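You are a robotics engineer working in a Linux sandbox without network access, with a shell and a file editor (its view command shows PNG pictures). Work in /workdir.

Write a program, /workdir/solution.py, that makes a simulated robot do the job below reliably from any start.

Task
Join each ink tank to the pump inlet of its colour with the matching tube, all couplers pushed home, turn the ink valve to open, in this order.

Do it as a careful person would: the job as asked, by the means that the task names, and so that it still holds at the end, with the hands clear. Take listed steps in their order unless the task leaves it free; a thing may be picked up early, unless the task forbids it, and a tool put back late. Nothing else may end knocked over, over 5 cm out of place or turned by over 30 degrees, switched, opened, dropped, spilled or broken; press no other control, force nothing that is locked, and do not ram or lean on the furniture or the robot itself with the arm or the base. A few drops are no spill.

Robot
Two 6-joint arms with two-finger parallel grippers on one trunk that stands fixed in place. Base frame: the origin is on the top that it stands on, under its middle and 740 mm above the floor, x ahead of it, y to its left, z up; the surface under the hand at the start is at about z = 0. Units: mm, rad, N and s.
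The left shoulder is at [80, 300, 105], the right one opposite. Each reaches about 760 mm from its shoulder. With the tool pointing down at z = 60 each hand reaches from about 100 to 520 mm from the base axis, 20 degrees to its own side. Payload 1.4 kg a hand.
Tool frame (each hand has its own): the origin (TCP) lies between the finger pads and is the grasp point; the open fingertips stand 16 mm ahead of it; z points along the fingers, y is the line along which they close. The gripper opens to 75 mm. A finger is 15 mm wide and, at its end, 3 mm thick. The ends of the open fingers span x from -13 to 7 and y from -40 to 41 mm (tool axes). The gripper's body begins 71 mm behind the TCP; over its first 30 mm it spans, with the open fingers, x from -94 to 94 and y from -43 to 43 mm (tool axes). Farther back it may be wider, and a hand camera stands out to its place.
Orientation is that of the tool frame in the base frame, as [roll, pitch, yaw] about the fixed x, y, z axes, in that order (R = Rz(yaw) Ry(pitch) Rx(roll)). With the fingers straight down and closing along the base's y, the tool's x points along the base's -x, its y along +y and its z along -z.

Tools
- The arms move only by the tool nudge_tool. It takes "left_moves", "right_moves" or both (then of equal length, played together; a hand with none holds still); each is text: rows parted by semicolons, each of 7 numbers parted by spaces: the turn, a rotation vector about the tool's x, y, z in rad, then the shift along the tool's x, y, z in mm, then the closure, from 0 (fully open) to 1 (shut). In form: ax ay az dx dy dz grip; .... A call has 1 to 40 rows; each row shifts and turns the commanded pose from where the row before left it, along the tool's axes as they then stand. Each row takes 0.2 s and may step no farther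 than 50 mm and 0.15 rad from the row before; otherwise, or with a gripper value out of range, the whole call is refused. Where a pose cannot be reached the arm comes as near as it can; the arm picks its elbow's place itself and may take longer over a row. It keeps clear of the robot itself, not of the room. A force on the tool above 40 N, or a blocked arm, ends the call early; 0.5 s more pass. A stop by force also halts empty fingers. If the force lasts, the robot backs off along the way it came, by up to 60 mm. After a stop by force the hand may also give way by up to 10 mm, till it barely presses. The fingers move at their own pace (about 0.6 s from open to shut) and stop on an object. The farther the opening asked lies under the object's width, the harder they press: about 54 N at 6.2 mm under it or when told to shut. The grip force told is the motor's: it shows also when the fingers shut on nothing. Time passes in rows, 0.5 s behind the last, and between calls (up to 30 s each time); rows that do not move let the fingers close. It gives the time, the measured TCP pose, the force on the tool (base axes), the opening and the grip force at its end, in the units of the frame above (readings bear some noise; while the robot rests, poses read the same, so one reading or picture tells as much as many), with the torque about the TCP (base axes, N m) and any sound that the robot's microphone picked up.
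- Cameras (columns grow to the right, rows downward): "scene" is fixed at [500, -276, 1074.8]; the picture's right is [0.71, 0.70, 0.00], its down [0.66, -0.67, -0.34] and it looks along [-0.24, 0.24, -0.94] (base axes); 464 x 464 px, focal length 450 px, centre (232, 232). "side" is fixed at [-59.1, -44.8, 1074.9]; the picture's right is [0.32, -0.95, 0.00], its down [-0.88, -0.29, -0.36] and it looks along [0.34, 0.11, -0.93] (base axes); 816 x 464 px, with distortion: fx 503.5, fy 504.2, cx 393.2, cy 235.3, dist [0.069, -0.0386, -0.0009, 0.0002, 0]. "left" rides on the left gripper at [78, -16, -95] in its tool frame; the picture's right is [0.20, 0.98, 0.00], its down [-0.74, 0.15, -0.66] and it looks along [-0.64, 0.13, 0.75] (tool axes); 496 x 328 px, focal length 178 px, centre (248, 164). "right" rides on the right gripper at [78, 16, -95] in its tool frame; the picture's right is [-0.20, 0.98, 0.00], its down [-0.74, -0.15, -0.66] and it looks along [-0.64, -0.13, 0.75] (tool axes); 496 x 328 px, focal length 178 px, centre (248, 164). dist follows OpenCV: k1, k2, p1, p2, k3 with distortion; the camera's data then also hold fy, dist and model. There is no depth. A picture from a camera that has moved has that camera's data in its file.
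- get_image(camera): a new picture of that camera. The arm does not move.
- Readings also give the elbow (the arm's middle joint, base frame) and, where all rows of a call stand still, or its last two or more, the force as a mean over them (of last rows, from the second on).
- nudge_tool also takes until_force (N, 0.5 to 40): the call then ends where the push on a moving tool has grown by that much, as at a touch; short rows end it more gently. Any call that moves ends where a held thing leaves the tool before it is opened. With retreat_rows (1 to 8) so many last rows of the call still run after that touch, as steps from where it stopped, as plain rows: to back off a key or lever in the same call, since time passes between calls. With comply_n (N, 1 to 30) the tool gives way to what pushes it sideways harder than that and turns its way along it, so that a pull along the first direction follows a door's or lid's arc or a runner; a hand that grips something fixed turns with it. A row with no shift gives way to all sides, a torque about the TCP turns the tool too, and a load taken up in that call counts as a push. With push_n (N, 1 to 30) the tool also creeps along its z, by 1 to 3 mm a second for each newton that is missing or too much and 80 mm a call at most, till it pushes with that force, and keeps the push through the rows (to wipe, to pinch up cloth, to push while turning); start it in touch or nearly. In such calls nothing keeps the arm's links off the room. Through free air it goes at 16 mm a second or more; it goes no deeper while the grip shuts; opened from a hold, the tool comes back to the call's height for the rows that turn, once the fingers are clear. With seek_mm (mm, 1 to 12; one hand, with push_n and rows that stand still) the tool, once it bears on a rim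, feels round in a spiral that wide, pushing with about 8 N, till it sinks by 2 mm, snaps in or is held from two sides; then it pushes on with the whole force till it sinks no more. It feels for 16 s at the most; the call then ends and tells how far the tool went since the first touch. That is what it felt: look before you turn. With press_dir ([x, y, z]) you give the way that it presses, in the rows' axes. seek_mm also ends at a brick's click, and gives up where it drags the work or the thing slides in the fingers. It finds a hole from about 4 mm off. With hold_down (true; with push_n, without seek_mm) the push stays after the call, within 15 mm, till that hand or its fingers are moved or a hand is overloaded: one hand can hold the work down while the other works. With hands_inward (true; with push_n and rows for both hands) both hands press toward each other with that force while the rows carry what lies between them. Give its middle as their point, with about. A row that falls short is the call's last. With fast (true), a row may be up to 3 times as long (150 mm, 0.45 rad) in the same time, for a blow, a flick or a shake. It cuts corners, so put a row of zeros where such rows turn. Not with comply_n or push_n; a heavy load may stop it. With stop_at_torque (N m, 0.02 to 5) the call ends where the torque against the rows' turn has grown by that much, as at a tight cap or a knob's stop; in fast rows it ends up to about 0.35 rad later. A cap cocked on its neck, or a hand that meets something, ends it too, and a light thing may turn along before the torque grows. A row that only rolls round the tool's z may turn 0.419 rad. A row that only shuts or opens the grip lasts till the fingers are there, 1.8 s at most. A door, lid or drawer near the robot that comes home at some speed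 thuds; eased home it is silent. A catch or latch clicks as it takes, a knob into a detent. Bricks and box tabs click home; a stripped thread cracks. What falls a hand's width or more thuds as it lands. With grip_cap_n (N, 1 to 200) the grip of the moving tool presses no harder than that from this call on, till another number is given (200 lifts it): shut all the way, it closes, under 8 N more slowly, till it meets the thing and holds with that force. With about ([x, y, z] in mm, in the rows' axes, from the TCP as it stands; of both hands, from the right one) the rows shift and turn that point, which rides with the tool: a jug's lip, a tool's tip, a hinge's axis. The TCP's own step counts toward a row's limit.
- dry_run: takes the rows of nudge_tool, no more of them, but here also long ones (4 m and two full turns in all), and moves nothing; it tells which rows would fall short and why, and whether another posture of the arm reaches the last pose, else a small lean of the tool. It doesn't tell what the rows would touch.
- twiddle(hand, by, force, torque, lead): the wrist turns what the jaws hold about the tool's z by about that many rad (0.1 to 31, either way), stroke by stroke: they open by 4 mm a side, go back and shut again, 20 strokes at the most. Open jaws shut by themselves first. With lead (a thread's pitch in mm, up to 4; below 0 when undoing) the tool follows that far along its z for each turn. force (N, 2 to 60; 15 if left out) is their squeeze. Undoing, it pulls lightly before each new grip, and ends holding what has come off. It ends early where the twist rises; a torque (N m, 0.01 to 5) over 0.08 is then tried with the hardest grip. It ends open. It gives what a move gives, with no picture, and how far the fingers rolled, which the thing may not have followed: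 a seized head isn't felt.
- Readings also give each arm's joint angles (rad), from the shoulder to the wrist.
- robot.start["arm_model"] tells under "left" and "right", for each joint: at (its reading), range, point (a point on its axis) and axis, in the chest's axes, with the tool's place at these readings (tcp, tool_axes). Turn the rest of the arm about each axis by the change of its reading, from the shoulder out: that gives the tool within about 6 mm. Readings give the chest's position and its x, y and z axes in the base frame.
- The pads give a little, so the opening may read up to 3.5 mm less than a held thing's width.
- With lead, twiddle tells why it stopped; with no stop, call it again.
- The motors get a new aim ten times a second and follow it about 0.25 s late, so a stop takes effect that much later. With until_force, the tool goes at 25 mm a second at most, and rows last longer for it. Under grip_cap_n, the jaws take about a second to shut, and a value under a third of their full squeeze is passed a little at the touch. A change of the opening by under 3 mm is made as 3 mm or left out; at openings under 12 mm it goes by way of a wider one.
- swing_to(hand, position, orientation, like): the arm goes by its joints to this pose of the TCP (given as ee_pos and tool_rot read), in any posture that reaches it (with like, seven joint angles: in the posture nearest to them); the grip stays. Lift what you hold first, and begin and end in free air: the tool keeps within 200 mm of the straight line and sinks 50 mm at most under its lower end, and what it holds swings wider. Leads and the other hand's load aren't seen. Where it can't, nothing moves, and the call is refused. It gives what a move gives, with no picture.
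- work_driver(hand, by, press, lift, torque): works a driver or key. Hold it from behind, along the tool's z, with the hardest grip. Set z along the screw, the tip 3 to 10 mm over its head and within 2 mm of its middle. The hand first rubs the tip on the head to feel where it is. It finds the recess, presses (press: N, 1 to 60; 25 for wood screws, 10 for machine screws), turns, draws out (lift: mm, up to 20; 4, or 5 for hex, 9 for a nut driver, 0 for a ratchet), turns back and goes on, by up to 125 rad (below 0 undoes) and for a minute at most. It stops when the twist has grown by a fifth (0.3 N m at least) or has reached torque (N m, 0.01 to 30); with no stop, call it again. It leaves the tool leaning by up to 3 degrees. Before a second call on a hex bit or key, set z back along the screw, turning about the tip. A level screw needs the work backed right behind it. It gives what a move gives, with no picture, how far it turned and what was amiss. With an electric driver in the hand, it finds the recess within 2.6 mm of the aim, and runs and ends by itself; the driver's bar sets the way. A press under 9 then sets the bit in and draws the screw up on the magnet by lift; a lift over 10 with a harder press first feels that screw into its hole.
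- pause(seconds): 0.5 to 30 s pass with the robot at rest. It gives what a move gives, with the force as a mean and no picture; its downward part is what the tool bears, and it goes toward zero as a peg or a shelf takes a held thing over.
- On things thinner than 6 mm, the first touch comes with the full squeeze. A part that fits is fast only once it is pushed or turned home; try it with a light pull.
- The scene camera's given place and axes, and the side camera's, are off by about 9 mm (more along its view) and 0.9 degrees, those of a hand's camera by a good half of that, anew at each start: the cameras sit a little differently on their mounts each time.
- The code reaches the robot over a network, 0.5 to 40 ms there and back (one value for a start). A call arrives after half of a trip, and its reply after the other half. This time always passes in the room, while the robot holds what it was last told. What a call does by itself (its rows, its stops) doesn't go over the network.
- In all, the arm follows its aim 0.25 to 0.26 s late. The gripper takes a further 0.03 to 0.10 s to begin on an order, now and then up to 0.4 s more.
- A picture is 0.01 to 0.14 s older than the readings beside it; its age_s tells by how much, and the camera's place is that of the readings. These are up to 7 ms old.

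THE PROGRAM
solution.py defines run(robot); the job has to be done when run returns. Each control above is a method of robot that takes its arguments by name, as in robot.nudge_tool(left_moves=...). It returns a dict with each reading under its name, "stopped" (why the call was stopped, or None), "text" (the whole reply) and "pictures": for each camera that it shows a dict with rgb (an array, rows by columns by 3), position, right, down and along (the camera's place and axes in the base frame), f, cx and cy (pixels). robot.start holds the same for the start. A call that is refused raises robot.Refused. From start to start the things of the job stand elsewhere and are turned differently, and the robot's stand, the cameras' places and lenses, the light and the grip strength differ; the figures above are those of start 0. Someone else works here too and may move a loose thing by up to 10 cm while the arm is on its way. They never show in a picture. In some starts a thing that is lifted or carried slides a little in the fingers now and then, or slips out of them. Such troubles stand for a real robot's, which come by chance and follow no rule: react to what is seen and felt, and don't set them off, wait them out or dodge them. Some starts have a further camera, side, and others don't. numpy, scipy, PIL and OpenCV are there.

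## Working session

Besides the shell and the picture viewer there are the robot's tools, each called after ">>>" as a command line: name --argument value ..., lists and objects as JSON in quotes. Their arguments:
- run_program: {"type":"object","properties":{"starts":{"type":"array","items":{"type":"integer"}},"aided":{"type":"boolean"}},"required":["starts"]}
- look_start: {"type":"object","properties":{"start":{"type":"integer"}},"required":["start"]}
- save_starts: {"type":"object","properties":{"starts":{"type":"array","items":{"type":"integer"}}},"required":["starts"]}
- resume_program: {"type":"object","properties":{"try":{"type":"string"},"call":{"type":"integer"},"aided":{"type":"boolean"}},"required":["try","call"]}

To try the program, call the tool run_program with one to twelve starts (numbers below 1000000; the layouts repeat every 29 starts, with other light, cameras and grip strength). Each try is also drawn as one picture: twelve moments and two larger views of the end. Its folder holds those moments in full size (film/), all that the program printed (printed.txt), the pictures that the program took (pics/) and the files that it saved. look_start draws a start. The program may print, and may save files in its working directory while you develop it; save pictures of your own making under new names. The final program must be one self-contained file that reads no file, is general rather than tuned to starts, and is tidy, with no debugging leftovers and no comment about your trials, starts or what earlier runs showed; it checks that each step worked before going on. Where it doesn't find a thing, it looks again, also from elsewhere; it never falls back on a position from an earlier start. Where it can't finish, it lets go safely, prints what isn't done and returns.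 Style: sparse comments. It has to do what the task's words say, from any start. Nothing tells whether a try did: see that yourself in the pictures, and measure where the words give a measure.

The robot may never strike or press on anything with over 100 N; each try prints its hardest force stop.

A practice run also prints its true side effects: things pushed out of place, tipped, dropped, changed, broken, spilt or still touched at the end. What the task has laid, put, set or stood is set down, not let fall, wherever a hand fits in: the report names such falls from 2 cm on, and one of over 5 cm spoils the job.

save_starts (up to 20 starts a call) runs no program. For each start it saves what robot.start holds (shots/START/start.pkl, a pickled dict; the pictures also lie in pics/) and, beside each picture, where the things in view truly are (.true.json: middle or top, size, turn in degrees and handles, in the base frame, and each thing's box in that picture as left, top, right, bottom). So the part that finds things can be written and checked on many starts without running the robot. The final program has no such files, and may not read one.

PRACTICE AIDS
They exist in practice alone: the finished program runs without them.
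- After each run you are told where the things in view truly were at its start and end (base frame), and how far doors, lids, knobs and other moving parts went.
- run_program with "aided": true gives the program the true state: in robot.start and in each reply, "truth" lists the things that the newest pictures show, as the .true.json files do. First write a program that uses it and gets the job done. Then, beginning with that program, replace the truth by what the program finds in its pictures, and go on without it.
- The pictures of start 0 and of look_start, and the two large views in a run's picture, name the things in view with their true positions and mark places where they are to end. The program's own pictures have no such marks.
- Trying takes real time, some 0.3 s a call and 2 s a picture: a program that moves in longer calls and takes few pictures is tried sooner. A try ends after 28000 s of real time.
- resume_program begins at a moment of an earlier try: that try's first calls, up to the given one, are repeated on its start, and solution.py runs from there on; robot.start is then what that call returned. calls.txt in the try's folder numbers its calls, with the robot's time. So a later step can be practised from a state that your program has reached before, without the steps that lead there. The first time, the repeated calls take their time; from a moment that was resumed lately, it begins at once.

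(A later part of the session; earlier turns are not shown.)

```bash
cd /workdir; cat src/e_job.py; cat build.sh dev.py
```

```text
class Grasp(namedtuple("Grasp", "lean turn hold")):
    """The hand's lean and its turn from the coupler's heading, and the tool point that meets the axis."""

    def on(self, coupler):
        tool = tool_pose((0, 0, 0), coupler.yaw + self.turn, self.lean)
        return shifted(tool, coupler.at(-3) - tool[:3, :3] @ self.hold)


PLUG_GRASP = Grasp(PLUG_LEAN, 0, (1.5, 0, 9))
# These keep the fingertips above a tube that lies beside the coupler.
SHIFT_GRASPS = [Grasp(lean, turn, (1, 0, 12.5)) for turn in (0, np.pi) for lean in (0.15, 0.45, -0.2)]

# Either plugs the coupler into the socket or, given a spot, lays it there for a better grasp.
Step = namedtuple("Step", "arm coupler grasp socket spot")


def plug_pose(held, socket, offset=(0, 0, 0), tilt=0.0):
    """The tool pose that brings the held coupler's nose to the socket's mouth, plus an offset."""
    turn = tool_pose((0, 0, 0), 0, PLUG_LEAN)[:3, :3]
    turn = rot(Y * tilt) @ rot(np.cross(turn @ held.axis, X)) @ turn
    return pose(turn, socket_at(socket) + offset - turn @ held.at(NOSE_END))


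def seated(colour, socket, depth=HOME_DEPTH):
    return Coupler(colour, socket_at(socket) + X * (depth - NOSE_END), X)


class Search:
    """Where a socket's mouth may be, given the touches that missed it."""

    def __init__(self):
        self.grid = lattice(*[np.arange(-6, 6.1, 0.5)] * 2)
        radius = np.linalg.norm(self.grid, axis=-1)
        self.belief = np.exp(-radius ** 2 / 3) + 0.05 * np.exp(-radius ** 2 / 18)
        self.drifts, self.depths = [np.zeros(2)], [0.0]

    def aim(self):
        best = np.argmax(cv2.GaussianBlur(self.belief, (0, 0), 2.5))
        self.aimed = self.grid.reshape(-1, 2)[best] - np.mean(self.drifts, 0)
        return self.aimed

    def missed(self, nose):
        self.belief *= 1 - 0.85 * np.exp(-(np.linalg.norm(self.grid - nose[1:], axis=-1) / 1.7) ** 4)
        self.drifts.append(np.clip(nose[1:] - self.aimed, -4, 4))
        self.depths.append(np.clip(nose[0], -2.5, 2.5))

    @property
    def face(self):
        return np.median(self.depths)


class Job:
    def __init__(self, robot):
        self.panel = Panel()
        self.arms = [Arm(robot, name, self.panel) for name in SIDES]
        self.views, self.setbacks = [], Counter()

    def use(self, arm):
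        for other in self.arms:
            if other is not arm:
                other.park()
        return arm

    def find_panel(self):
        for _ in range(3):
            for arm in self.arms[::-1]:
                self.views += self.use(arm).calibrate()
            colours = all(len(arm.sightings) >= 3 for arm in self.arms) and read_colours(self.views)
            if colours:
                self.panel.colours = colours
                return
        raise Trouble("the sockets were not found")

    def survey(self, near=None):
        """New views of the whole table, or of the part around a y."""
        looks = [(arm, (x, arm.side * y, z), lean) for arm in self.arms for x, y, z, _, lean in TABLE_LOOKS]
        if near is not None:
            looks = sorted(looks, key=lambda look: abs(look[1][1] - near))[:4]
        views = []
        for arm in sorted(self.arms, key=lambda arm: arm.parked):
            own = sorted((look for look in looks if look[0] is arm), key=lambda look: -arm.side * look[1][1])
            for _, position, lean in own[::1 if arm.parked else -1]:
                target = arm.leant(position, 0, lean)
                if target is not None:
                    self.use(arm).travel(target, FULL_OPENING)
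                    views.append(arm.look())
        return views

    def can_grasp(self, arm, grasp, coupler):
        tool = grasp.on(coupler)
        return self.panel.clearance(tool) > 2 and arm.reaches(tool, shifted(tool, Z * 60))

    def can_plug(self, arm, socket):
        tool = PLUG_GRASP.on(seated("any", socket))
        return arm.reaches(tool, shifted(tool, (-60, 0, 50)))

    def nearest_first(self, y):
        return sorted(self.arms, key=lambda arm: -arm.side * (y + arm.model[7]))

    def direct(self, coupler, socket):
        for arm in self.nearest_first((SOCKET_Y[socket] + coupler.centre[1]) / 2):
            if self.can_plug(arm, socket) and self.can_grasp(arm, PLUG_GRASP, coupler):
                yield Step(arm, coupler, PLUG_GRASP, socket, None)

    def spots(self, coupler, socket, anchor):
        """Places to lay the coupler, best first; anchor is the tube's other end."""
        ahead = (SOCKET_Y[socket] + coupler.centre[1]) / 2
        zone = lattice(np.arange(-30, 21, 5), np.arange(-20, 21, 4), (2.5, 10, 25, 40)).reshape(-1, 3)
        rated = []
        for x, y, yaw in itertools.product((-80, -110, -140), np.arange(-360, 361, 20), (0, -0.6, 0.6, -1.4, 1.4)):
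            spot = Coupler(coupler.colour, (x, y, BODY_R), heading(yaw))
            stretch = max(0, np.linalg.norm(spot.centre - anchor) - 150)
            rated.append((abs(y - ahead) / 6 + stretch / 2 + 30 * abs(yaw) + abs(x + 100) / 10, spot))
        rated = sorted(rated, key=lambda pair: pair[0])[:120]
        points = np.vstack([carry(pose(rot(Z * spot.yaw), spot.centre * [1, 1, 0]), zone) for _, spot in rated])
        crowding = occupied(self.views, points, coupler).reshape(len(rated), -1).mean(1)
        return [rated[i][1] for i in np.argsort([cost for cost, _ in rated] + 1500 * crowding)]

    def indirect(self, coupler, socket, anchor):
        holds = [(arm, grasp) for grasp in SHIFT_GRASPS for arm in self.nearest_first(coupler.centre[1])
                 if self.can_grasp(arm, grasp, coupler)]
        spots = self.spots(coupler, socket, anchor) if holds else []
        for ready in (True, False):
            for spot in spots:
                if ready and not any(self.direct(spot, socket)):
                    continue
                for arm, grasp in holds:
                    if self.can_grasp(arm, grasp, spot):
                        yield Step(arm, coupler, grasp, socket, spot)
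                        break

    def pairings(self, colour):
        """(coupler, socket, the tube's other end) for what is left of a tube; left ends go to left sockets."""
        free = self.panel.free(colour)
        couplers = find_couplers(self.views, colour)[:len(free)] if free else []
        if len(free) == 1:
            other = next(i for i in self.panel.plugged if self.panel.colours[i] == colour)
            return [(coupler, free[0], socket_at(other)) for coupler in couplers]
        if len(couplers) == 2:
            first, second = couplers
            if np.cross(first.axis + second.axis + X / 2, first.centre - second.centre)[2] < 0:
                first, second = second, first
            return [(first, free[0], second.centre), (second, free[1], first.centre)]
        return [(c, min(free, key=lambda i: abs(SOCKET_Y[i] - c.centre[1])), c.centre) for c in couplers]

    def steps(self, colours):
        """What could be done next, best first."""
        rated = []
        for colour in colours:
            sockets = [SOCKET_Y[i] for i, c in enumerate(self.panel.colours) if c == colour]
            for coupler, socket, anchor in self.pairings(colour):
                beside, over = clutter(self.views, coupler)
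                cost = 60 * beside + 120 * over + 40 * self.setbacks[colour] - np.ptp(sockets) / 8
                if len(self.panel.free(colour)) == 1:
                    cost -= 80
                else:
                    cost += max(0, np.linalg.norm(socket_at(socket) - anchor) - 130) / 4
                note(' option', cs(coupler), 'to', SOCKET_Y[socket], f'clutter {beside:.2f} {over:.2f} cost {cost:.0f}')  #dbg
                if beside < 0.4:
                    rated.append((cost, self.direct(coupler, socket)))
                rated.append((cost + 35, self.indirect(coupler, socket, anchor)))
        for _, steps in sorted(rated, key=lambda pair: pair[0]):
            for step in itertools.islice(steps, 2):
                tool = step.grasp.on(step.coupler)
                if step.arm.clears_itself(*step.arm.route(tool)):
                    yield step

    def pick(self, step):
        """Takes the coupler up. Returns it in the tool frame."""
        arm, coupler = self.use(step.arm), step.coupler
        for height in (45, 20):
            above_it = shifted(step.grasp.on(coupler), Z * height - 8 * coupler.axis * np.cos(step.grasp.turn))
            arm.travel(above_it, GRASP_OPENING) if height == 45 else arm.move(above_it, pace=15)
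            coupler = refit(arm.look(), coupler)
            if coupler is None:
                raise Trouble(f"the {step.coupler.colour} coupler is not where it was seen")
            note('  pre', height, cs(coupler))  #dbg
        arm.move(step.grasp.on(coupler), pace=8, free=False)
        note('  at', dg(difference(arm.tool, step.grasp.on(coupler))))  #dbg
        arm.set_opening(0)
        note('  closed', arm.opening, dg(difference(arm.tool, step.grasp.on(coupler))))  #dbg
        self.check_hold(arm)
        held = coupler.moved(inv(arm.tool))
        arm.move(shifted(arm.tool, Z * (CARRY_Z - coupler.centre[2])), pace=15)
        self.check_hold(arm)
        return Coupler(held.colour, held.centre * [1, 0, 1], unit(held.axis * [1, 0, 1]))

    @staticmethod
    def check_hold(arm):
        if not 11 < arm.opening < 16:
            raise Trouble(f"the {arm.name} hand does not hold the coupler")

    def bring(self, arm, held, target):
        """Carries the coupler, low and clear of the plugged ones, to a tool pose."""
        def on_the_way(tool):
            coupler = held.moved(tool)
            return shifted(tool, (min(0, CARRY_X - NOSE_END - coupler.centre[0]), 0, CARRY_Z - coupler.centre[2]))

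        arm.move(on_the_way(arm.tool), on_the_way(target), target, pace=20)
        self.check_hold(arm)

    def measure(self, arm, held, socket):
        """Finds the coupler in the fingers, with the table behind it."""
        targets = (plug_pose(held, socket, (CARRY_X, 0, 0), tilt) for tilt in (0.45, 0.3, 0.15, 0))
        self.bring(arm, held, next((t for t in targets if arm.reaches(t)), plug_pose(held, socket, (CARRY_X, 0, 0))))
        found = fit_held(arm.look(), held, (2.5, 0.05))
        note('  held', cs(held), '->', cs(found), arm.opening)  #dbg
        mark(found.moved(arm.tool))  #dbg
        if found.quality < 0.45:
            raise Trouble(f"the {held.colour} coupler does not sit well in the fingers")
        return found

    def plug(self, arm, held, socket):
        for _ in range(3):
            held, search = self.measure(arm, held, socket), Search()
            arm.move(plug_pose(held, socket, (-40, 0, 8)), plug_pose(held, socket, (-14, 0, 0)), pace=15)
            arm.look()
            for _ in range(7):
                if self.try_socket(arm, held, socket, search):
                    self.panel.plugged.add(socket)
                    return
        raise Trouble(f"the {held.colour} coupler does not go in")

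    def try_socket(self, arm, held, socket, search):
        """One touch; if it finds the mouth, pushes the coupler home. Else ends a little in front."""
        tip, aim = held.at(NOSE_END), search.aim()
        turn = plug_pose(held, socket)[:3, :3]

        def push(force, rock=(0, 0, 0)):
            arm.press(tip, rot(rock) @ turn, X * force)
            note('    push', force, carry(arm.tool, tip) - socket_at(socket), arm.reply[arm.name + '_wrist_force'], 'snap' in arm.reply['text'])  #dbg
            return "snap" in arm.reply["text"]

        def nose(force):
            seen = carry(arm.loaded_tool(X * force), tip) - socket_at(socket)
            note('    seen', seen)  #dbg
            return seen

        arm.move(plug_pose(held, socket, (-5, *aim)), plug_pose(held, socket, (search.face + 1.5, *aim)), pace=3, free=False)
        note('   touch', aim, carry(arm.tool, tip) - socket_at(socket))  #dbg
        self.check_hold(arm)
        home = push(4) or push(8) or push(12)
        touched = nose(12)
        if not home and touched[0] > search.face + 2.5:
            rocks = [(0, 0, 0)] * 4 + [(0, 0.04, 0), (0, 0, 0.04), (0, -0.04, 0), (0, 0, -0.04), (0, 0, 0)]
            home = any(push(min(16 + 3 * k, 25), rock) for k, rock in enumerate(rocks))
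        if home:
            push(12)
        push(0)
        if home:
            nose(0)
            return True
        search.missed(touched)
        arm.move(shifted(arm.tool, -12 * X), plug_pose(held, socket, (-16, *search.aim())), pace=6)
        return False

    def lay(self, arm, held, grasp, spot):
        tool = grasp.on(spot)
        tool = shifted(tool, Z * (BODY_R + 1 - held.moved(tool).centre[2]))
        self.bring(arm, held, shifted(tool, Z * 25))
        arm.move(tool, pace=8, free=False)

    def let_go(self, arm):
        arm.set_opening(GRASP_OPENING)
        back = -heading(yaw_of(arm.tool)) * np.hypot(*arm.tool[:2, 2])
        arm.move(shifted(arm.tool, 18 * back + 14 * Z), shifted(arm.tool, 40 * back + 50 * Z), pace=12)

    def recover(self, arm):
        """Sets down whatever the hand may hold, away from the face, and lifts the hand clear."""
        if arm.grip > 0.9 and arm.opening > 2 and arm.tool[2, 3] > 25:
            clear = shifted(arm.tool, X * min(0, CARRY_X - 30 - arm.tool[0, 3]))
            arm.move(clear, shifted(clear, Z * (17 - clear[2, 3])), pace=12, free=False)
        self.let_go(arm)

    def take(self, step):
        note('STEP', step.arm.name, cs(step.coupler), 'to', SOCKET_Y[step.socket], step.spot and (step.grasp, cs(step.spot)))  #dbg
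        try:
            held = self.pick(step)
            if step.spot is None:
                self.plug(step.arm, held, step.socket)
            else:
                self.lay(step.arm, held, step.grasp, step.spot)
            self.let_go(step.arm)
        except Trouble as trouble:
            note('TROUBLE', trouble)  #dbg
            self.setbacks[step.coupler.colour] += 1
            self.recover(step.arm)

    def join_tubes(self):
        for _ in range(30):
            if len(self.panel.plugged) == len(SOCKET_Y):
                return
            self.views = self.views or self.survey()
            step = next(self.steps(COLOURS), None)
            self.views = []
            if step is None:
                raise Trouble("no coupler can be taken")
            self.take(step)


def run(robot):
    job = Job(robot)
    job.find_panel()
    job.join_tubes()
    job.survey()
    for arm in job.arms:
        arm.park()
#!/bin/bash
# build.sh [final | experiment.py]
cd /workdir
if [ "$1" = final ]; then cat src/*.py | grep -v '#dbg$' > solution.py; else cat src/*.py dev.py $1 > solution.py; fi
python3 -m py_compile solution.py && wc -l solution.py


import pickle, time, traceback
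np.set_printoptions(precision=1, suppress=True, linewidth=200)
LOG = []; CALLS = [0]
def note(*a):
    with open('out.txt', 'a') as f: print(f'[{CALLS[0]}]', *a, file=f)
def dg(d): return np.r_[d[:3], np.degrees(d[3:])]
def cs(c): return f'{c.colour} {c.centre} yaw {np.degrees(c.yaw):.0f} pit {np.degrees(np.arcsin(c.axis[2])):.1f} q {c.quality:.2f}'
def keep(a, v): LOG.append(dict(n=CALLS[0], arm=a.name, view=v, q=a.q.copy(), command=a.command.copy(), model=a.model.copy(), local=a.local.copy(), plugged=set(a.panel.plugged), marks=[]))
def mark(c): LOG[-1]['marks'].append((c.colour, c.centre, c.axis, c.quality))
def dump():
    L = []
    for e in LOG:
        e = dict(e); v = e.pop('view')
        e.update(camera=v.camera, tracked=getattr(v, 'tracked', None), mount=v.mount, opening=v.opening, f=v.focal, c=v.centre + .5)
        L.append(e)
    pickle.dump(L, open('log.pkl', 'wb'))
class Proxy:
    def __init__(self, r): self.r = r; self.start = r.start; self.Refused = r.Refused
    def __getattr__(self, k):
        f = getattr(self.r, k)
        def g(**kw):
            CALLS[0] += 1
            return f(**kw)
        return g
run_real = run
def run(robot):
    t = time.time()
    try: (globals().get('experiment') or run_real)(Proxy(robot))
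    except Exception: note(traceback.format_exc()); print('CRASH')
    finally: note('END', round(time.time() - t), 'cpu', round(time.process_time())); dump()
```

```bash
cd /workdir; ls runs; cat runs/019_start55/out.txt | grep -v option | cut -c1-170 | head -330
```

```text
002_start1
004_start0
005_start0
005_start1
005_start10
005_start4
006_start2
007_start3
008_start16
008_start21
008_start25
008_start28
008_start6
008_start8
009_start6
010_start8
011_start8
012_start8
013_start8
014_start8
015_start8
016_start16
016_start8
017_start29
017_start31
017_start34
017_start36
017_start38
017_start41
017_start43
017_start45
017_start48
017_start50
017_start52
017_start55
018_start55
019_start55
020_start55
[26] STEP left cyan [-84.9 132.6   7.5] yaw -12 pit 0.1 q 5.27 to 60.0 None
[28]    refit cyan [-82.2 132.6   5.7] yaw -11 pit 0.0 q 0.93
[28]   pre 45 cyan [-84.9 132.8   7.3] yaw -11 pit -0.0 q 6.19
[30]    refit cyan [-81.8 132.7   6.1] yaw -11 pit 0.8 q 0.82
[30]   pre 20 cyan [-84.8 132.8   7.2] yaw -11 pit 0.0 q 7.01
[31]   at [-0.3 -0.2  0.3  0.1 -0.1 -0. ]
[32]   closed 13.3 [-0.4 -0.2 -0.2  0.1  0.  -0. ]
[35]   held cyan [-1.1  0.  11.1] yaw 180 pit 41.9 q 0.00 -> cyan [-1.4  0.5 11.6] yaw -180 pit 41.8 q 0.89 13.3
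[38]    touch [0. 0.] [ 1.2 -1.5  1.7]
[39]     push 4 [ 2.3 -1.   2.7] [-4.3, 1.3, 0.2] False
[40]     push 8 [ 3.4 -0.5  3.7] [-8.1, 0.2, -0.1] False
[41]     push 12 [4.4 0.4 3.9] [-12.7, 1.2, -0.4] False
[42]     seen [ 1.2 -1.9  1.9]
[43]     push 0 [ 1.  -1.   2.1] [-0.6, 0.7, -0.5] False
[45]    touch [ 0.9 -1. ] [1.3 1.  2.5]
[46]     push 4 [2.4 1.7 3.7] [-4.0, 0.0, 0.5] False
[47]     push 8 [3.2 2.5 4. ] [-8.5, -0.9, 0.4] False
[48]     push 12 [4.5 3.2 4.5] [-12.6, 1.0, -0.1] False
[49]     seen [1.2 0.8 2.4]
[50]     push 0 [1.6 1.7 4.3] [-0.8, -0.9, 0.2] False
[52]    touch [ 0.7 -2.3] [ 2.   0.8 -0.3]
[53]     push 4 [3.4 1.1 0.7] [-2.1, -0.9, -1.1] False
[54]     push 8 [6.2 1.9 1.3] [-4.2, -1.8, -2.3] False
[55]     push 12 [9.8 2.3 1.6] [-11.3, 1.4, -3.7] False
[56]     seen [ 6.8  0.4 -0.4]
[57]     push 16 [12.4  3.1  2. ] [-17.7, 1.9, -1.8] False
[58]     push 19 [16.9  3.5  2.8] [-19.0, 0.7, -3.7] True
[59]     push 12 [15.3  2.7  1.6] [-12.6, -0.6, -1.6] False
[60]     push 0 [12.4  0.7 -0.2] [-0.3, -1.7, 0.2] False
[61]     seen [12.3  0.4 -0.5]
[81] STEP left cyan [-72.6 190.9   7.5] yaw 35 pit 0.0 q 1.87 to 300.0 None
[84]    refit cyan [-70.6 192.1   5.8] yaw 35 pit -0.0 q 0.86
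[84]   pre 45 cyan [-72.7 190.2   7.4] yaw 35 pit -0.0 q 2.72
[86]    refit cyan [-70.7 192.1   6. ] yaw 35 pit 0.2 q 0.89
[86]   pre 20 cyan [-72.6 190.3   7. ] yaw 35 pit 0.0 q 3.62
[87]   at [ 0.6  1.8 -0.9  0.3  0.1  0.4]
[88]   closed 13.4 [ 1.4  1.3 -0.7  0.2 -0.1  0.2]
[91]   held cyan [ 0.2 -0.   9.2] yaw -180 pit 42.2 q 0.00 -> cyan [-0.5  0.5 10.5] yaw -180 pit 42.6 q 0.81 13.4
[94]    touch [0. 0.] [ 0.3  1.  -2.1]
[95]     push 4 [3.7 0.1 0.2] [-2.5, 0.2, -2.4] False
[96]     push 8 [6.1 0.3 1. ] [-6.2, 0.4, -2.6] False
[97]     push 12 [9.9 0.2 1.6] [-10.6, 0.0, -2.9] False
[98]     seen [ 8.   0.  -0.8]
[99]     push 16 [12.   0.5  2. ] [-26.5, -0.4, -5.8] False
[100]     push 19 [12.5  0.5  2.4] [-28.4, -0.3, -2.8] False
[101]     push 22 [13.   0.6  3. ] [-32.4, -0.1, -3.1] False
[102]    STOP stopped in row 3 (left hand): the force on the tool passed its limit at 40 N (the readings are from after the stop); the commanded pose is now the measured 
left_ee_pos: [404.8, 290.8, 58.5]
left_tool_rot: [-3.112, 0.752, -3.109]
left_wrist_force: [-2.1, -1.2, 0.5]
left_ft_torque: [0.0, 0.04, 0.04]
left_opening: 13.4
left_finger_force: 53.5
left_joint angles: [0.026, -0.143, 0.0, 2.374, 0.159, 1.583, 0.044]
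left_elbow: [42.1, 300.0, 366.1]
righ
[102] TROUBLE the left arm was stopped: stopped in row 3 (left hand): the force on the tool passed its limit at 40 N (the readings are from after the stop); the commanded
[123] STEP right green [ -81.5 -339.4    7.7] yaw 26 pit -0.1 q 3.36 to -240.0 None
[125]    refit green [ -79.5 -339.6    6.2] yaw 25 pit 0.1 q 0.91
[125]   pre 45 green [ -81.3 -340.2    7.2] yaw 25 pit -0.2 q 4.27
[127]    refit green [ -80.  -339.9    6.4] yaw 25 pit -0.2 q 0.93
[127]   pre 20 green [ -81.2 -340.3    6.9] yaw 25 pit -0.1 q 5.20
[128]   at [-0.9 -0.4 -0.1 -0.2 -0.1 -0.4]
[129]   closed 13.3 [-0.9  0.1 -0.6 -0.2 -0.1 -0.4]
[132]   held green [-1.7 -0.  11.1] yaw 180 pit 42.1 q 0.00 -> green [-2.3 -0.3 12.7] yaw -180 pit 42.4 q 0.79 13.3
[135]    touch [0. 0.] [-0.9 -0.7 -2.2]
[136]     push 4 [ 3.2 -0.7  0.4] [-1.6, 0.3, -1.7] False
[137]     push 8 [ 6.2 -0.8  0.6] [-5.7, -0.1, -4.0] False
[138]     push 12 [10.  -1.   1.4] [-10.3, 0.1, -1.7] False
[139]     seen [ 7.6 -0.4 -0.3]
[140]    STOP stopped in row 3 (right hand): the force on the tool passed its limit at 40 N (the readings are from after the stop); the commanded pose is now the measured
left_ee_pos: [266.0, 439.6, 154.7]
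left_tool_rot: [3.121, 0.219, -3.131]
left_wrist_force: [-0.2, -0.5, 0.0]
left_ft_torque: [0.02, -0.03, -0.02]
left_opening: 74.9
left_finger_force: 0.1
left_joint angles: [-0.569, -0.12, 0.0, 1.803, 1.262, 1.475, -0.546]
left_elbow: [49.9, 294.2, 367.1]
r
[140] TROUBLE the right arm was stopped: stopped in row 3 (right hand): the force on the tool passed its limit at 40 N (the readings are from after the stop); the command
[161] STEP right black [-99.4 -98.7   7.1] yaw 21 pit -0.8 q 5.69 to 100.0 None
[164]    refit black [-97.7 -98.8   6.5] yaw 21 pit -0.6 q 0.87
[164]   pre 45 black [-99.3 -99.1   7.3] yaw 21 pit -0.7 q 6.57
[166]    refit black [-97.7 -98.7   6.6] yaw 20 pit -0.3 q 0.86
[166]   pre 20 black [-99.3 -99.    7.2] yaw 21 pit -0.6 q 7.43
[167]   at [-1.3 -2.2  0.4 -0.6 -0.  -0.3]
[168]   closed 13.3 [-0.9 -1.7  0.  -0.1 -0.  -0.1]
[171]   held black [-1.8  0.  12. ] yaw 180 pit 42.6 q 0.00 -> black [-3.4 -0.2 12.1] yaw 180 pit 40.4 q 0.74 13.3
[174]    touch [0. 0.] [0.1 2.8 2. ]
[175]     push 4 [1.3 1.8 2.7] [-4.6, -1.3, 0.3] False
[176]     push 8 [2.7 0.8 2.9] [-8.7, 1.1, -1.0] False
[177]     push 12 [ 4.2 -0.5  3. ] [-13.5, -1.0, -0.5] False
[178]     seen [-0.1  3.3  2.1]
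[179]     push 0 [0.3 2.6 1.9] [-2.0, -1.2, 0.3] False
[181]    touch [-1.7 -1. ] [ 0.2 -0.6  5.1]
[182]     push 4 [ 1.3 -2.1  7.7] [-4.0, -1.0, -1.4] False
[183]     push 8 [ 3.2 -3.2  9.8] [-8.5, -0.8, -1.6] False
[184]     push 12 [ 4.7 -4.6 10.3] [-12.2, 1.3, -0.9] False
[185]     seen [ 0.3 -0.6  8.7]
[186]     push 0 [ 0.9 -1.6 10. ] [-1.5, -2.4, -0.2] False
[188]    touch [-1.5 -2. ] [ 0.3 -0.8  3.7]
[189]     push 4 [ 1.4 -2.1  6. ] [-3.0, 0.7, -1.6] False
[190]     push 8 [ 2.7 -3.4  6.4] [-5.6, 1.6, -1.7] False
[191]     push 12 [ 3.9 -4.7  6.4] [-12.8, -0.7, -2.1] False
[192]     seen [-0.  -0.5  5.1]
[193]     push 0 [ 0.4 -3.2  5.1] [-0.2, 0.4, -0.2] False
[195]    touch [-1.3 -2.5] [0.3 1.1 4. ]
[196]     push 4 [ 1.2 -0.2  5. ] [-4.9, -2.5, -1.3] False
[197]     push 8 [ 2.6 -1.4  6. ] [-7.4, -0.1, -1.4] False
[198]     push 12 [ 4.4 -2.6  6.5] [-10.2, 3.0, -0.8] False
[199]     seen [-0.1  1.3  4.9]
[200]     push 0 [ 0.4 -1.5  4.3] [-1.0, -2.2, -1.5] False
[202]    touch [-1.6 -2.8] [ 0.3 -1.6  1.7]
[203]     push 4 [ 1.9 -1.9  1.1] [-3.2, 0.5, -2.4] False
[204]     push 8 [ 5.3 -3.   1. ] [-6.5, -0.7, -3.5] False
[205]     push 12 [ 9.7 -4.4  1.7] [-12.0, -0.4, -3.9] False
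[206]     seen [ 5.6 -0.2 -0. ]
[207]     push 16 [12.  -5.6  1.6] [-15.4, -1.6, -3.2] False
[208]     push 19 [17.3 -6.6  1.9] [-18.8, -0.3, -3.4] True
[209]     push 12 [15.2 -4.4  1.3] [-11.9, 1.7, 0.2] False
[210]     push 0 [11.2 -1.   0.1] [0.9, 0.6, -2.9] False
[211]     seen [11.  -0.2 -0.1]
[231] STEP left black [-130.5  -26.3    7.5] yaw -82 pit -0.0 q 4.24 to 240.0 None
[233]    refit black [-129.6  -28.7    6. ] yaw -82 pit -0.1 q 0.89
[233]   pre 45 black [-130.3  -26.2    7.5] yaw -82 pit -0.0 q 5.13
[235]    refit black [-129.6  -29.1    6.8] yaw -82 pit -1.8 q 0.84
[235]   pre 20 black [-130.4  -26.3    7.8] yaw -82 pit -0.1 q 5.97
[236]   at [ 2.7  0.1  2.6 -0.2 -0.1  0.2]
[237]   closed 13.4 [ 2.4 -0.   2.6 -0.1 -0.1  0.2]
[240]   held black [ 1.3 -0.  12.7] yaw -180 pit 42.2 q 0.00 -> black [ 0.   0.3 14.2] yaw -180 pit 44.0 q 0.86 13.4
[243]    touch [0. 0.] [-0.1  0.1 -1.4]
[244]     push 4 [3.4 0.  0.9] [-2.1, 0.2, -1.4] False
[245]     push 8 [6.2 0.4 1.3] [-6.7, 2.0, -2.2] False
[246]     push 12 [10.1  0.9  2. ] [-11.9, -0.1, -0.3] False
[247]     seen [7.8 0.1 0.1]
[248]     push 16 [15.   1.2  2.6] [-22.5, 1.0, -7.0] True
[249]     push 12 [14.4  1.3  1.7] [-23.8, 0.7, -5.6] False
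[250]     push 0 [11.6  0.6 -0.5] [-8.0, -0.6, -1.4] False
[251]     seen [11.7  0.1  0.2]
[271] STEP left cyan [-66.  315.6   7.4] yaw 55 pit -0.4 q 2.01 to 300.0 None
[274]    refit cyan [-64.4 316.9   6.4] yaw 53 pit -2.4 q 0.70
[274]   pre 45 cyan [-65.3 315.4   7.4] yaw 53 pit -0.8 q 2.71
[276]    refit cyan [-63.8 317.5   7.3] yaw 54 pit -5.4 q 0.69
[276]   pre 20 cyan [-65.2 315.1   8.2] yaw 53 pit -1.4 q 3.40
[277]   at [-2.3  2.4 -0.3  0.5  0.5  0.3]
[278]   closed 13.3 [-2.1  2.4 -0.7  0.7  0.5  0. ]
[281]   held cyan [-0.7 -0.  10.1] yaw -180 pit 43.7 q 0.00 -> cyan [-1.1  0.4 11. ] yaw -180 pit 47.0 q 0.77 13.3
[284]    touch [0. 0.] [ 0.7 -0.8 -2.2]
[285]     push 4 [4.8 0.1 0.6] [-2.6, 0.2, 0.5] False
[286]     push 8 [8.4 0.1 1.1] [-4.6, -0.8, -0.9] False
[287]     push 12 [11.  -0.1  1.6] [-13.2, 0.3, 1.9] False
[288]     seen [ 9.2 -0.  -0.2]
[289]     push 16 [16.2 -1.4  2.8] [-14.3, 0.2, -3.0] True
[290]     push 12 [15.5 -0.5  1.6] [-14.2, -1.0, -1.3] False
[291]     push 0 [13.3  0.4 -0.3] [-1.3, -1.0, 1.5] False
[292]     seen [13.8 -0.1 -0.4]
[312] STEP right white [-90.6  72.6   7.8] yaw 19 pit -0.2 q 5.72 to -60.0 None
[314]    refit white [-88.1  73.1   6.8] yaw 18 pit -1.3 q 0.76
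[314]   pre 45 white [-90.5  72.6   8.1] yaw 19 pit -0.1 q 6.48
[316]    refit white [-85.7  73.8   6.4] yaw 17 pit -1.7 q 0.77
[316]   pre 20 white [-90.6  72.8   8.1] yaw 18 pit 0.1 q 7.25
[317]   at [-0.1  0.4  0.6 -0.  -0.2 -0. ]
[318]   closed 13.4 [ 0.2  0.4  0.  -0.1 -0.1  0. ]
[321]   held white [-0.5 -0.  10.8] yaw -180 pit 42.0 q 0.00 -> white [-1.2 -0.1 12.8] yaw 180 pit 41.8 q 0.61 13.3
[324]    touch [0. 0.] [0.5 0.4 0.4]
[325]     push 4 [ 1.9 -0.6  0.6] [-2.9, -1.3, -1.1] False
[326]     push 8 [ 4.7 -1.4  0.9] [-6.3, -2.4, -1.7] False
[327]     push 12 [ 8.8 -2.2  1.7] [-10.8, 0.5, -1.0] False
[328]     seen [ 6.1 -0.2  0.1]
[329]     push 16 [10.9 -2.9  2. ] [-17.8, -0.5, -1.5] False
[330]     push 19 [15.6 -3.4  2.4] [-20.4, -0.3, -2.3] True
[331]     push 12 [13.8 -2.3  1.4] [-13.0, -0.7, -2.5] False
[332]     push 0 [11.  -0.2  0.1] [-0.4, 1.9, -1.6] False
[333]     seen [11.3 -0.2 -0. ]
[355] STEP right yellow [-135.1 -175.2    7.6] yaw 22 pit -0.1 q 4.23 to -20.0 None
[358]    refit yellow [-133.4 -175.1    6. ] yaw 22 pit 0.8 q 0.84
[358]   pre 45 yellow [-135.2 -175.5    7. ] yaw 22 pit -0.1 q 5.07
[360]    refit yellow [-133.1 -174.8    7.2] yaw 21 pit -2.2 q 0.80
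[360]   pre 20 yellow [-135.1 -175.4    7.8] yaw 22 pit -0.1 q 5.87
[361]   at [ 0.9  0.7  0.6  0.3 -0.2  0. ]
[362]   closed 13.3 [ 0.2  0.9 -0.1  0.1 -0.1  0. ]
[365]   held yellow [-0.4 -0.  10.6] yaw -180 pit 42.2 q 0.00 -> yellow [ 0.4 -0.2 10.6] yaw -180 pit 40.2 q 0.74 13.3
[368]    touch [0. 0.] [ 0.2  2.1 -0.1]
[369]     push 4 [1.2 1.7 0.8] [-5.6, -1.6, -0.9] False
[370]     push 8 [2.1 0.8 1.2] [-8.6, -1.5, -1.7] False
[371]     push 12 [ 2.8 -0.1  1.6] [-12.3, -1.6, -1.7] False
[372]     seen [-0.   2.4  0.4]
[373]     push 0 [-0.6  2.3 -0.2] [-0.9, -0.2, -0.8] False
[375]    touch [-1.7 -0.2] [ 1.  -0.9  0.3]
[376]     push 4 [ 2.7 -1.4  0.7] [-3.9, -0.6, -1.2] False
[377]     push 8 [ 5.1 -2.2  1.6] [-6.1, -1.8, -2.2] False
[378]     push 12 [ 8.4 -3.1  2.1] [-10.5, -0.8, -3.4] False
[379]     seen [ 5.5 -0.6  0.7]
[380]     push 16 [10.7 -3.9  2.3] [-15.2, -1.2, -2.0] False
[381]     push 19 [15.8 -4.6  2.9] [-18.6, -1.1, -2.2] True
[382]     push 12 [13.8 -3.4  1.6] [-13.7, -0.3, -0.2] False
[383]     push 0 [11.2 -1.1  0.4] [-0.1, 1.0, -1.6] False
[384]     seen [10.9 -0.5  0.6]
[404] STEP right yellow [ -96.6 -231.6    7.7] yaw -58 pit 0.2 q 3.66 to -300.0 None
[407]    refit yellow [ -95.3 -234.     6. ] yaw -58 pit -0.7 q 0.98
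[407]   pre 45 yellow [ -96.4 -231.5    7.4] yaw -58 pit 0.1 q 4.65
[409]    refit yellow [ -95.5 -232.8    6.9] yaw -58 pit -0.2 q 0.91
[409]   pre 20 yellow [ -96.1 -231.4    7.4] yaw -58 pit -0.2 q 5.56
[410]   at [-0.5 -0.  -1.2 -0.1  0.1  0.2]
[411]   closed 13.4 [ 0.4  0.2 -1.3 -0.2  0.   0.1]
[414]   held yellow [-1.6 -0.  10. ] yaw -180 pit 42.4 q 0.00 -> yellow [-2.2  0.1  9.7] yaw 180 pit 39.9 q 0.76 13.3
[417]    touch [0. 0.] [1.1 1.1 0.1]
[418]     push 4 [2.1 1.  0.4] [-3.3, -0.4, -2.3] False
[419]     push 8 [4.2 1.  0.7] [-4.0, -0.4, -3.0] False
[420]     push 12 [7.1 1.2 1.7] [-14.5, -2.0, -4.4] False
[421]     seen [ 5.4  0.5 -0.1]
[422]     push 16 [8.  1.5 1.9] [-26.5, -2.0, -5.9] False
[423]     push 19 [9.1 1.6 2.4] [-28.8, -1.5, -4.2] False
[424]     push 22 [9.6 1.8 2.8] [-37.6, -2.2, -4.9] False
[425]    STOP stopped in row 3 (right hand): the force on the tool passed its limit at 40 N (the readings are from after the stop); the commanded pose is now the measured
left_ee_pos: [269.3, 432.5, 155.3]
left_tool_rot: [3.124, 0.223, -3.137]
left_wrist_force: [-0.7, 0.4, -0.3]
left_ft_torque: [0.01, -0.02, -0.01]
left_opening: 75.0
left_finger_force: 0.1
left_joint angles: [-0.543, -0.129, 0.0, 1.808, 1.258, 1.471, -0.524]
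left_elbow: [48.0, 292.8, 366.9]

[425] TROUBLE the right arm was stopped: stopped in row 3 (right hand): the force on the tool passed its limit at 40 N (the readings are from after the stop); the command
[446] STEP right yellow [ -80.3 -297.6    8.4] yaw -45 pit -11.8 q 3.73 to -300.0 None
[449]    refit yellow [ -80.2 -298.5    9.5] yaw -44 pit -14.2 q 0.88
[449]   pre 45 yellow [ -81.  -297.5   10.1] yaw -44 pit -13.1 q 4.60
[451]    refit yellow [ -79.4 -299.2    8.6] yaw -43 pit -12.7 q 0.67
[451]   pre 20 yellow [ -80.7 -297.7    9.4] yaw -44 pit -13.1 q 5.27
[452]   at [-1.3  0.1 -0.6  0.2 -0.2 -0.3]
[453]   closed 13.4 [-1.7  1.  -1.8  0.2  0.1  0.1]
[456]   held yellow [-2.8  0.  11.4] yaw -180 pit 55.0 q 0.00 -> yellow [-2.5 -0.1 11.2] yaw 180 pit 54.4 q 0.70 13.4
[459]    touch [0. 0.] [ 0.1  1.5 -2.3]
[460]     push 4 [ 2.   2.2 -0.4] [-4.8, -1.0, 0.8] False
[461]     push 8 [2.9 2.6 0.3] [-9.8, -0.6, 0.5] False
[462]     push 12 [3.8 2.8 1.2] [-14.5, -0.6, 0.5] False
[463]     seen [ 2.1  2.7 -0.4]
[464]     push 0 [-0.2  2.5 -3.1] [0.0, -0.9, -0.4] False
[466]    touch [-1.4  0.2] [ 0.2 -0.1 -3. ]
[467]     push 4 [ 3.1 -0.4  0.3] [-1.9, 0.2, -1.3] False
[468]     push 8 [5.6 0.1 1. ] [-5.4, 0.5, -3.8] False
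[469]     push 12 [ 8.6 -0.9  1.8] [-8.6, 1.2, -3.3] False
[470]     seen [7.1 0.3 0.2]
[471]     push 16 [10.2 -0.3  2.5] [-13.1, 0.2, -3.0] False
[472]    STOP stopped in row 3 (right hand): the arm was blocked; the commanded pose is now the measured one t: 606.2
left_ee_pos: [272.5, 433.1, 157.4]
left_tool_rot: [3.117, 0.218, -3.138]
left_wrist_force: [0.1, 0.0, 0.5]
left_ft_torque: [-0.03, -0.01, -0.03]
left_opening: 75.0
left_finger_force: 0.0
left_joint angles: [-0.532, -0.115, 0.0, 1.789, 1.265, 1.484, -0.517]
left_elbow: [51.2, 295.0, 366.9]
r
[472] TROUBLE the right arm was stopped: stopped in row 3 (right hand): the arm was blocked; the commanded pose is now the measured one
[495] STEP right yellow [ -92.7 -296.7    7.7] yaw -40 pit 0.1 q 4.02 to -300.0 None
[498]    refit yellow [ -91.3 -298.4    6.2] yaw -40 pit -0.9 q 0.87
[498]   pre 45 yellow [ -92.9 -296.7    7.5] yaw -39 pit -0.1 q 4.90
[500]    refit yellow [ -91.8 -297.4    6.8] yaw -39 pit 0.3 q 0.77
[500]   pre 20 yellow [ -92.6 -296.6    7.2] yaw -40 pit -0.0 q 5.67
[501]   at [-1.1  1.1 -1.3  0.2 -0.3  0.2]
[502]   closed 13.3 [-1.1  1.  -1.4  0.1 -0.3  0.1]
[505]   held yellow [-2.8 -0.  11. ] yaw -180 pit 42.2 q 0.00 -> yellow [-1.8 -0.  10.5] yaw -180 pit 41.6 q 0.78 13.3
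[508]    touch [0. 0.] [-0.   0.8 -2.3]
[509]     push 4 [3.3 1.  0.3] [-3.4, 0.5, -1.4] False
[510]     push 8 [4.6 1.1 1.2] [-6.3, -0.1, -2.4] False
[511]     push 12 [7.9 1.4 2.1] [-9.1, -0.5, -4.6] False
[512]     seen [ 6.   0.2 -0.4]
[513]    STOP stopped in row 3 (right hand): the arm was blocked; the commanded pose is now the measured one t: 661.8
left_ee_pos: [269.6, 440.0, 155.7]
left_tool_rot: [3.112, 0.211, -3.133]
left_wrist_force: [0.5, -0.1, -0.5]
left_ft_torque: [-0.01, -0.03, 0.02]
left_opening: 75.0
left_finger_force: 0.1
left_joint angles: [-0.555, -0.108, 0.0, 1.789, 1.264, 1.487, -0.534]
left_elbow: [53.0, 296.1, 368.0]

[513] TROUBLE the right arm was stopped: stopped in row 3 (right hand): the arm was blocked; the commanded pose is now the measured one
[536] STEP left magenta [-82.1 360.    7.7] yaw 10 pit -0.1 q 2.92 to 180.0 None
[538]    refit magenta [-76.8 361.4   5. ] yaw 10 pit -0.1 q 0.93
[538]   pre 45 magenta [-82.  359.8   8.1] yaw 10 pit -0.0 q 3.85
[540]    refit magenta [-77.9 361.9   6.2] yaw 10 pit -0.0 q 0.91
[540]   pre 20 magenta [-82.1 360.4   7.9] yaw 10 pit -0.0 q 4.76
[541]   at [ 1.4  0.  -0.8  0.2  0.4 -0.2]
[542]   closed 13.3 [ 0.9  0.4 -1.6  0.1  0.2  0. ]
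[545]   held magenta [-1.1 -0.   9.2] yaw -180 pit 41.8 q 0.00 -> magenta [-2.1  0.3 11.8] yaw -180 pit 42.0 q 0.86 13.3
[548]    touch [0. 0.] [ 1.1  0.4 -0.6]
[549]     push 4 [3.  0.8 0.2] [-3.5, -0.3, -0.2] False
[550]     push 8 [5.1 1.2 1. ] [-8.3, 0.8, -1.9] False
[551]     push 12 [8.5 1.5 1.8] [-10.2, -0.7, -2.2] False
[552]     seen [ 6.6  0.2 -0.3]
[553]     push 16 [10.3  1.7  2.3] [-21.7, 1.2, -4.7] False
[554]     push 19 [10.7  2.1  2.8] [-25.0, 0.4, -4.1] False
[555]     push 22 [11.7  2.1  3.4] [-30.6, 0.5, -6.1] False
[556]     push 25 [12.2  2.1  3.7] [-31.9, 2.4, -4.1] False
[557]    STOP stopped in row 3 (left hand): the force on the tool passed its limit at 42 N (the readings are from after the stop); the commanded pose is now the measured 
left_ee_pos: [404.7, 168.4, 60.8]
left_tool_rot: [-3.105, 0.736, -3.108]
left_wrist_force: [-2.0, -0.1, 0.9]
left_ft_torque: [0.05, 0.03, -0.05]
left_opening: 13.3
left_finger_force: 53.2
left_joint angles: [0.45, -0.017, 0.0, 2.229, 0.239, 1.855, 0.368]
left_elbow: [73.9, 293.2, 369.0]
rig
[557] TROUBLE the left arm was stopped: stopped in row 3 (left hand): the force on the tool passed its limit at 42 N (the readings are from after the stop); the commanded
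[578] STEP right white [-75.5  -0.1   8.3] yaw 85 pit 0.1 q 3.39 to -180.0 (Grasp(lean=0.15, turn=0, hold=(1, 0, 12.5)), 'white [ -80.  -160.     7.5] yaw 0 pit 0.0 q 0.0
[580]    refit white [-78.1   3.8   5.1] yaw 84 pit -0.0 q 0.84
[580]   pre 45 white [-79.   -0.4  11. ] yaw 84 pit -0.2 q 4.23
[582]    refit white [-79.4   2.5   7.4] yaw 84 pit -0.7 q 0.85
[582]   pre 20 white [-79.9  -0.4  10.8] yaw 85 pit -0.0 q 5.08
[583]   at [ 1.9  0.9  1.3  0.  -0.1 -0.1]
[584]   closed 13.0 [ 1.1  0.5  0.4 -0.1 -0.2 -0.2]
[607] STEP right white [-103.9 -111.5   12.4] yaw 27 pit -13.2 q 4.03 to -180.0 None
[610]    refit white [-103.5 -109.7   10.7] yaw 22 pit -15.3 q 0.55
[610]   pre 45 white [-104.7 -110.3   11.5] yaw 26 pit -14.0 q 4.58
[612]    refit white [-105.  -111.1   10.8] yaw 27 pit -12.6 q 0.55
[612]   pre 20 white [-103.8 -110.7   10.4] yaw 27 pit -13.0 q 5.13
[613]   at [ 0.5 -0.2  1.2  0.1  0.  -0.2]
[614]    STOP stopped in row 1 (right hand): the force on the tool passed its limit at 40 N (the readings are from after the stop); the commanded pose is now the measured
left_ee_pos: [270.1, 432.4, 157.0]
left_tool_rot: [3.122, 0.216, -3.135]
left_wrist_force: [0.3, 0.7, -0.1]
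left_mean force: [-0.44, -0.4, -0.88]
left_ft_torque: [0.01, 0.02, -0.01]
left_opening: 75.0
left_finger_force: 0.1
```

View /workdir/start0/pics/000_scene.png

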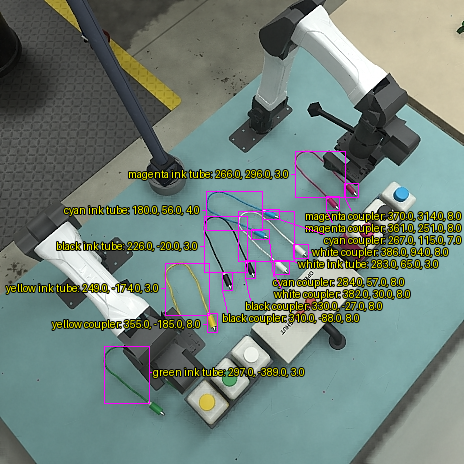

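```bash
cd /workdir; ls runs/019_start55 runs/020_start55 | head -30; sed -n '470,473p;512,514p' runs/019_start55/calls.txt | cut -c1-600; stat -c '%y %n' runs/017_start*/out.txt runs/017_start*/calls.txt; cat mkres.py x1.py; cat runs/020_start55/out.txt | cut -c1-250; nproc
```

```text
runs/019_start55:
calls.txt
film
film.png
log.pkl
out.txt
pics
printed.txt
solution.py

runs/020_start55:
calls.txt
film
film.png
log.pkl
out.txt
pics
printed.txt
solution.py
470 603.4 s get_image
471 604.5 s nudge_tool
472 606.2 s nudge_tool
473 608.7 s nudge_tool
512 660.0 s get_image
513 661.8 s nudge_tool
514 664.3 s nudge_tool
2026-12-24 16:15:43.965861376 +0000 runs/017_start29/out.txt
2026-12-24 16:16:14.461862662 +0000 runs/017_start31/out.txt
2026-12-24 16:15:08.205859867 +0000 runs/017_start34/out.txt
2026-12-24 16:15:40.953861249 +0000 runs/017_start36/out.txt
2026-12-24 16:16:16.873862764 +0000 runs/017_start38/out.txt
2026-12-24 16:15:03.709859678 +0000 runs/017_start41/out.txt
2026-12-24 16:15:43.453861354 +0000 runs/017_start43/out.txt
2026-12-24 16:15:44.201861386 +0000 runs/017_start45/out.txt
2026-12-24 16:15:05.193859740 +0000 runs/017_start48/out.txt
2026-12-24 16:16:14.405862660 +0000 runs/017_start50/out.txt
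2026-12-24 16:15:08.393859875 +0000 runs/017_start52/out.txt
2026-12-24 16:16:21.765862970 +0000 runs/017_start55/out.txt
1970-01-01 00:00:00.000000000 +0000 runs/017_start29/calls.txt
1970-01-01 00:00:00.000000000 +0000 runs/017_start31/calls.txt
1970-01-01 00:00:00.000000000 +0000 runs/017_start34/calls.txt
1970-01-01 00:00:00.000000000 +0000 runs/017_start36/calls.txt
1970-01-01 00:00:00.000000000 +0000 runs/017_start38/calls.txt
1970-01-01 00:00:00.000000000 +0000 runs/017_start41/calls.txt
1970-01-01 00:00:00.000000000 +0000 runs/017_start43/calls.txt
1970-01-01 00:00:00.000000000 +0000 runs/017_start45/calls.txt
1970-01-01 00:00:00.000000000 +0000 runs/017_start48/calls.txt
1970-01-01 00:00:00.000000000 +0000 runs/017_start50/calls.txt
1970-01-01 00:00:00.000000000 +0000 runs/017_start52/calls.txt
1970-01-01 00:00:00.000000000 +0000 runs/017_start55/calls.txt
"""mkres.py RUN N exp.py : builds solution.py that restores the state at picture call N, then runs exp(job, held)"""
from show import *
import base64,subprocess
L=load(sys.argv[1]); N=int(sys.argv[2]); ST=pickle.load(open(sorted(glob.glob('shots/*/start.pkl'))[0],'rb'))
import json
start={k:v for k,v in ST.items() if k not in('pictures','truth')}
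start['pictures']={n:{k:v for k,v in ST['pictures'][n].items() if k!='rgb'} for n in SIDES}
def plain(o):
    if isinstance(o,dict): return {k:plain(v) for k,v in o.items()}
    if isinstance(o,(list,tuple,set)): return [plain(v) for v in o]
    if isinstance(o,(np.ndarray,np.generic)): return o.tolist()
    return o
S=dict(start=start,arms={},N=N)
P=[e for e in L if e['n']<=N]
for n in SIDES:
    E=[e for e in P if e['arm']==n]; e=E[-1]; T=[x for x in E if x['tracked'] and not(x['opening']<20 and x['camera'][0,3]>-160)]
    S['arms'][n]=dict(model=e['model'],local=e['local'],mount=e['mount'],command=e['command'] if e is P[-1] else None,s=[(x['q'],x['camera']) for x in T[:8]+T[8:][-12:]])
S['plugged']=P[-1]['plugged']; S['arm']=P[-1]['arm']
M=[x for x in P if x['marks']]
if M: m=M[-1]; h=Coupler(*m['marks'][0]).moved(inv(m['camera']@inv(m['mount']))); S['held']=(h.colour,h.centre,h.axis)
code=f'''
import json
STATE=json.loads({json.dumps(plain(S))!r})
def experiment(robot):
    reply=robot.start; robot.start=STATE['start']; job=Job(robot); CALLS[0]=STATE['N']
    job.panel.colours='cyan black magenta black cyan magenta yellow white green white green yellow'.split(); job.panel.plugged|=set(STATE['plugged'])
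    for a in job.arms:
        s=STATE['arms'][a.name]; a.model,a.local,a.mount=(np.array(s[k]) for k in('model','local','mount'))
        a.sightings=[(np.array(q),np.array(c),np.diag(1/MODEL_SPREAD/1.3)) for q,c in s['s']]
    reply=robot.pause(seconds=0.5)
    for a in job.arms:
        s=STATE['arms'][a.name]; a.read(reply); a.command=a.q.copy() if s['command'] is None else np.array(s['command']); a.parked=a.name!=STATE['arm']
        a.grip=1.0 if a.opening<16 else 1-a.opening/75
    h=STATE.get('held'); held=h and Coupler(h[0],h[1],np.array(h[2]))
    exp(job,[a for a in job.arms if a.name==STATE['arm']][0],held)
'''
open('res.py','w').write(code+open(sys.argv[3]).read()); subprocess.run(['./build.sh','res.py'])
def exp(job,arm,held):
    np.set_printoptions(precision=2)
    socket=int(np.argmin(abs(SOCKET_Y-arm.tool[1,3]))); tip=held.at(NOSE_END); turn=plug_pose(held,socket)[:3,:3]
    def wrench(c):
        w=np.linalg.solve(arm.chain.jacobian(arm.q).T,(c-arm.q)*STIFFNESS); r=arm.chain.forward(arm.q)[:3,:3]@tip
        return np.r_[w[:3],(w[3:]-np.cross(r,w[:3]))/1000]
    for F in (12,15,18,20,22,24,26,28,30,32):
        arm.press(tip,arm.tool[:3,:3],X*F)
        note(F,carry(arm.tool,tip)-socket_at(socket),np.degrees(rotvec(arm.tool[:3,:3]@turn.T)),'W',wrench(arm.command),arm.reply[arm.name+'_wrist_force'],arm.reply[arm.name+'_ft_torque'],'snap' in arm.reply['text'])
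        if 'snap' in arm.reply['text']: break
[423] 12 [7.53 1.25 1.77] [-0.22 -0.98  0.15] W [11.59 -0.45  0.07  0.08 -0.07  0.08] [-14.9, -2.3, 0.2] [0.32, -0.96, 0.09] False
[424] 15 [7.96 1.41 1.84] [-0.13 -1.16  0.23] W [15.55  0.31  0.57 -0.06  0.25 -0.05] [-19.4, -0.5, -2.5] [0.23, -1.37, 0.15] False
[425] 18 [8.69 1.48 2.32] [-0.13 -1.33  0.17] W [17.81 -0.27  0.12  0.04  0.    0.05] [-25.9, -2.5, -0.7] [0.43, -2.24, 0.27] False
[426] 20 [9.44 1.59 2.94] [-0.17 -1.61  0.18] W [20.76 -0.25  0.45  0.05  0.27  0.04] [-25.7, -2.4, -2.8] [0.43, -2.08, 0.25] False
[427] 22 [9.97 1.69 3.41] [-0.08 -1.78  0.32] W [22.22  0.58  0.14 -0.1   0.09 -0.1 ] [-31.3, -0.5, -3.3] [0.08, -2.82, 0.03] False
[428] 24 [10.93  1.63  3.56] [ 0.01 -2.13  0.33] W [24.86  0.37  1.11 -0.07  0.43 -0.05] [-31.0, -0.7, -3.2] [0.07, -2.21, 0.02] False
[429]    STOP stopped in row 3 (right hand): the arm was blocked (hand on something outside); the commanded pose is now the measured one t: 543.6
left_ee_pos: [269.3, 432.6, 155.6]
left_tool_rot: [3.124, 0.224, -3.134]
left_wrist_force: [0.3, 0.7, 1.0]
left_ft_torque: [0.0, 0.0, -0.02]
left_opening: 75.0
left_finger_force: 0.1
left_joint angles: [-0.543, -0.127, 0.0, 1.808, 1.258, 1.471, -0.524]
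left_elbow: [47.9, 293.1, 367.0]
right
[429] Traceback (most recent call last):
  File "solution.py", line 1333, in run
    try: (globals().get('experiment') or run_real)(Proxy(robot))
         ~~~~~~~~~~~~~~~~~~~~~~~~~~~~~~~~~~~~~~~~~^^^^^^^^^^^^^^
  File "solution.py", line 1350, in experiment
    exp(job,[a for a in job.arms if a.name==STATE['arm']][0],held)
    ~~~^^^^^^^^^^^^^^^^^^^^^^^^^^^^^^^^^^^^^^^^^^^^^^^^^^^^^^^^^^^
  File "solution.py", line 1358, in exp
    arm.press(tip,arm.tool[:3,:3],X*F)
    ~~~~~~~~~^^^^^^^^^^^^^^^^^^^^^^^^^
  File "solution.py", line 922, in press
    self.play(list(np.linspace(self.command, loaded, 4)[1:]), free=False)
    ~~~~~~~~~^^^^^^^^^^^^^^^^^^^^^^^^^^^^^^^^^^^^^^^^^^^^^^^^^^^^^^^^^^^^
  File "solution.py", line 861, in play
    raise Stopped(f"the {self.name} arm was stopped: {self.reply['stopped'] or 'out of reach'}")
<run_path>.Stopped: the right arm was stopped: stopped in row 3 (right hand): the arm was blocked (hand on something outside); the commanded pose is now the measured one

[429] END 11 cpu 1
2
```

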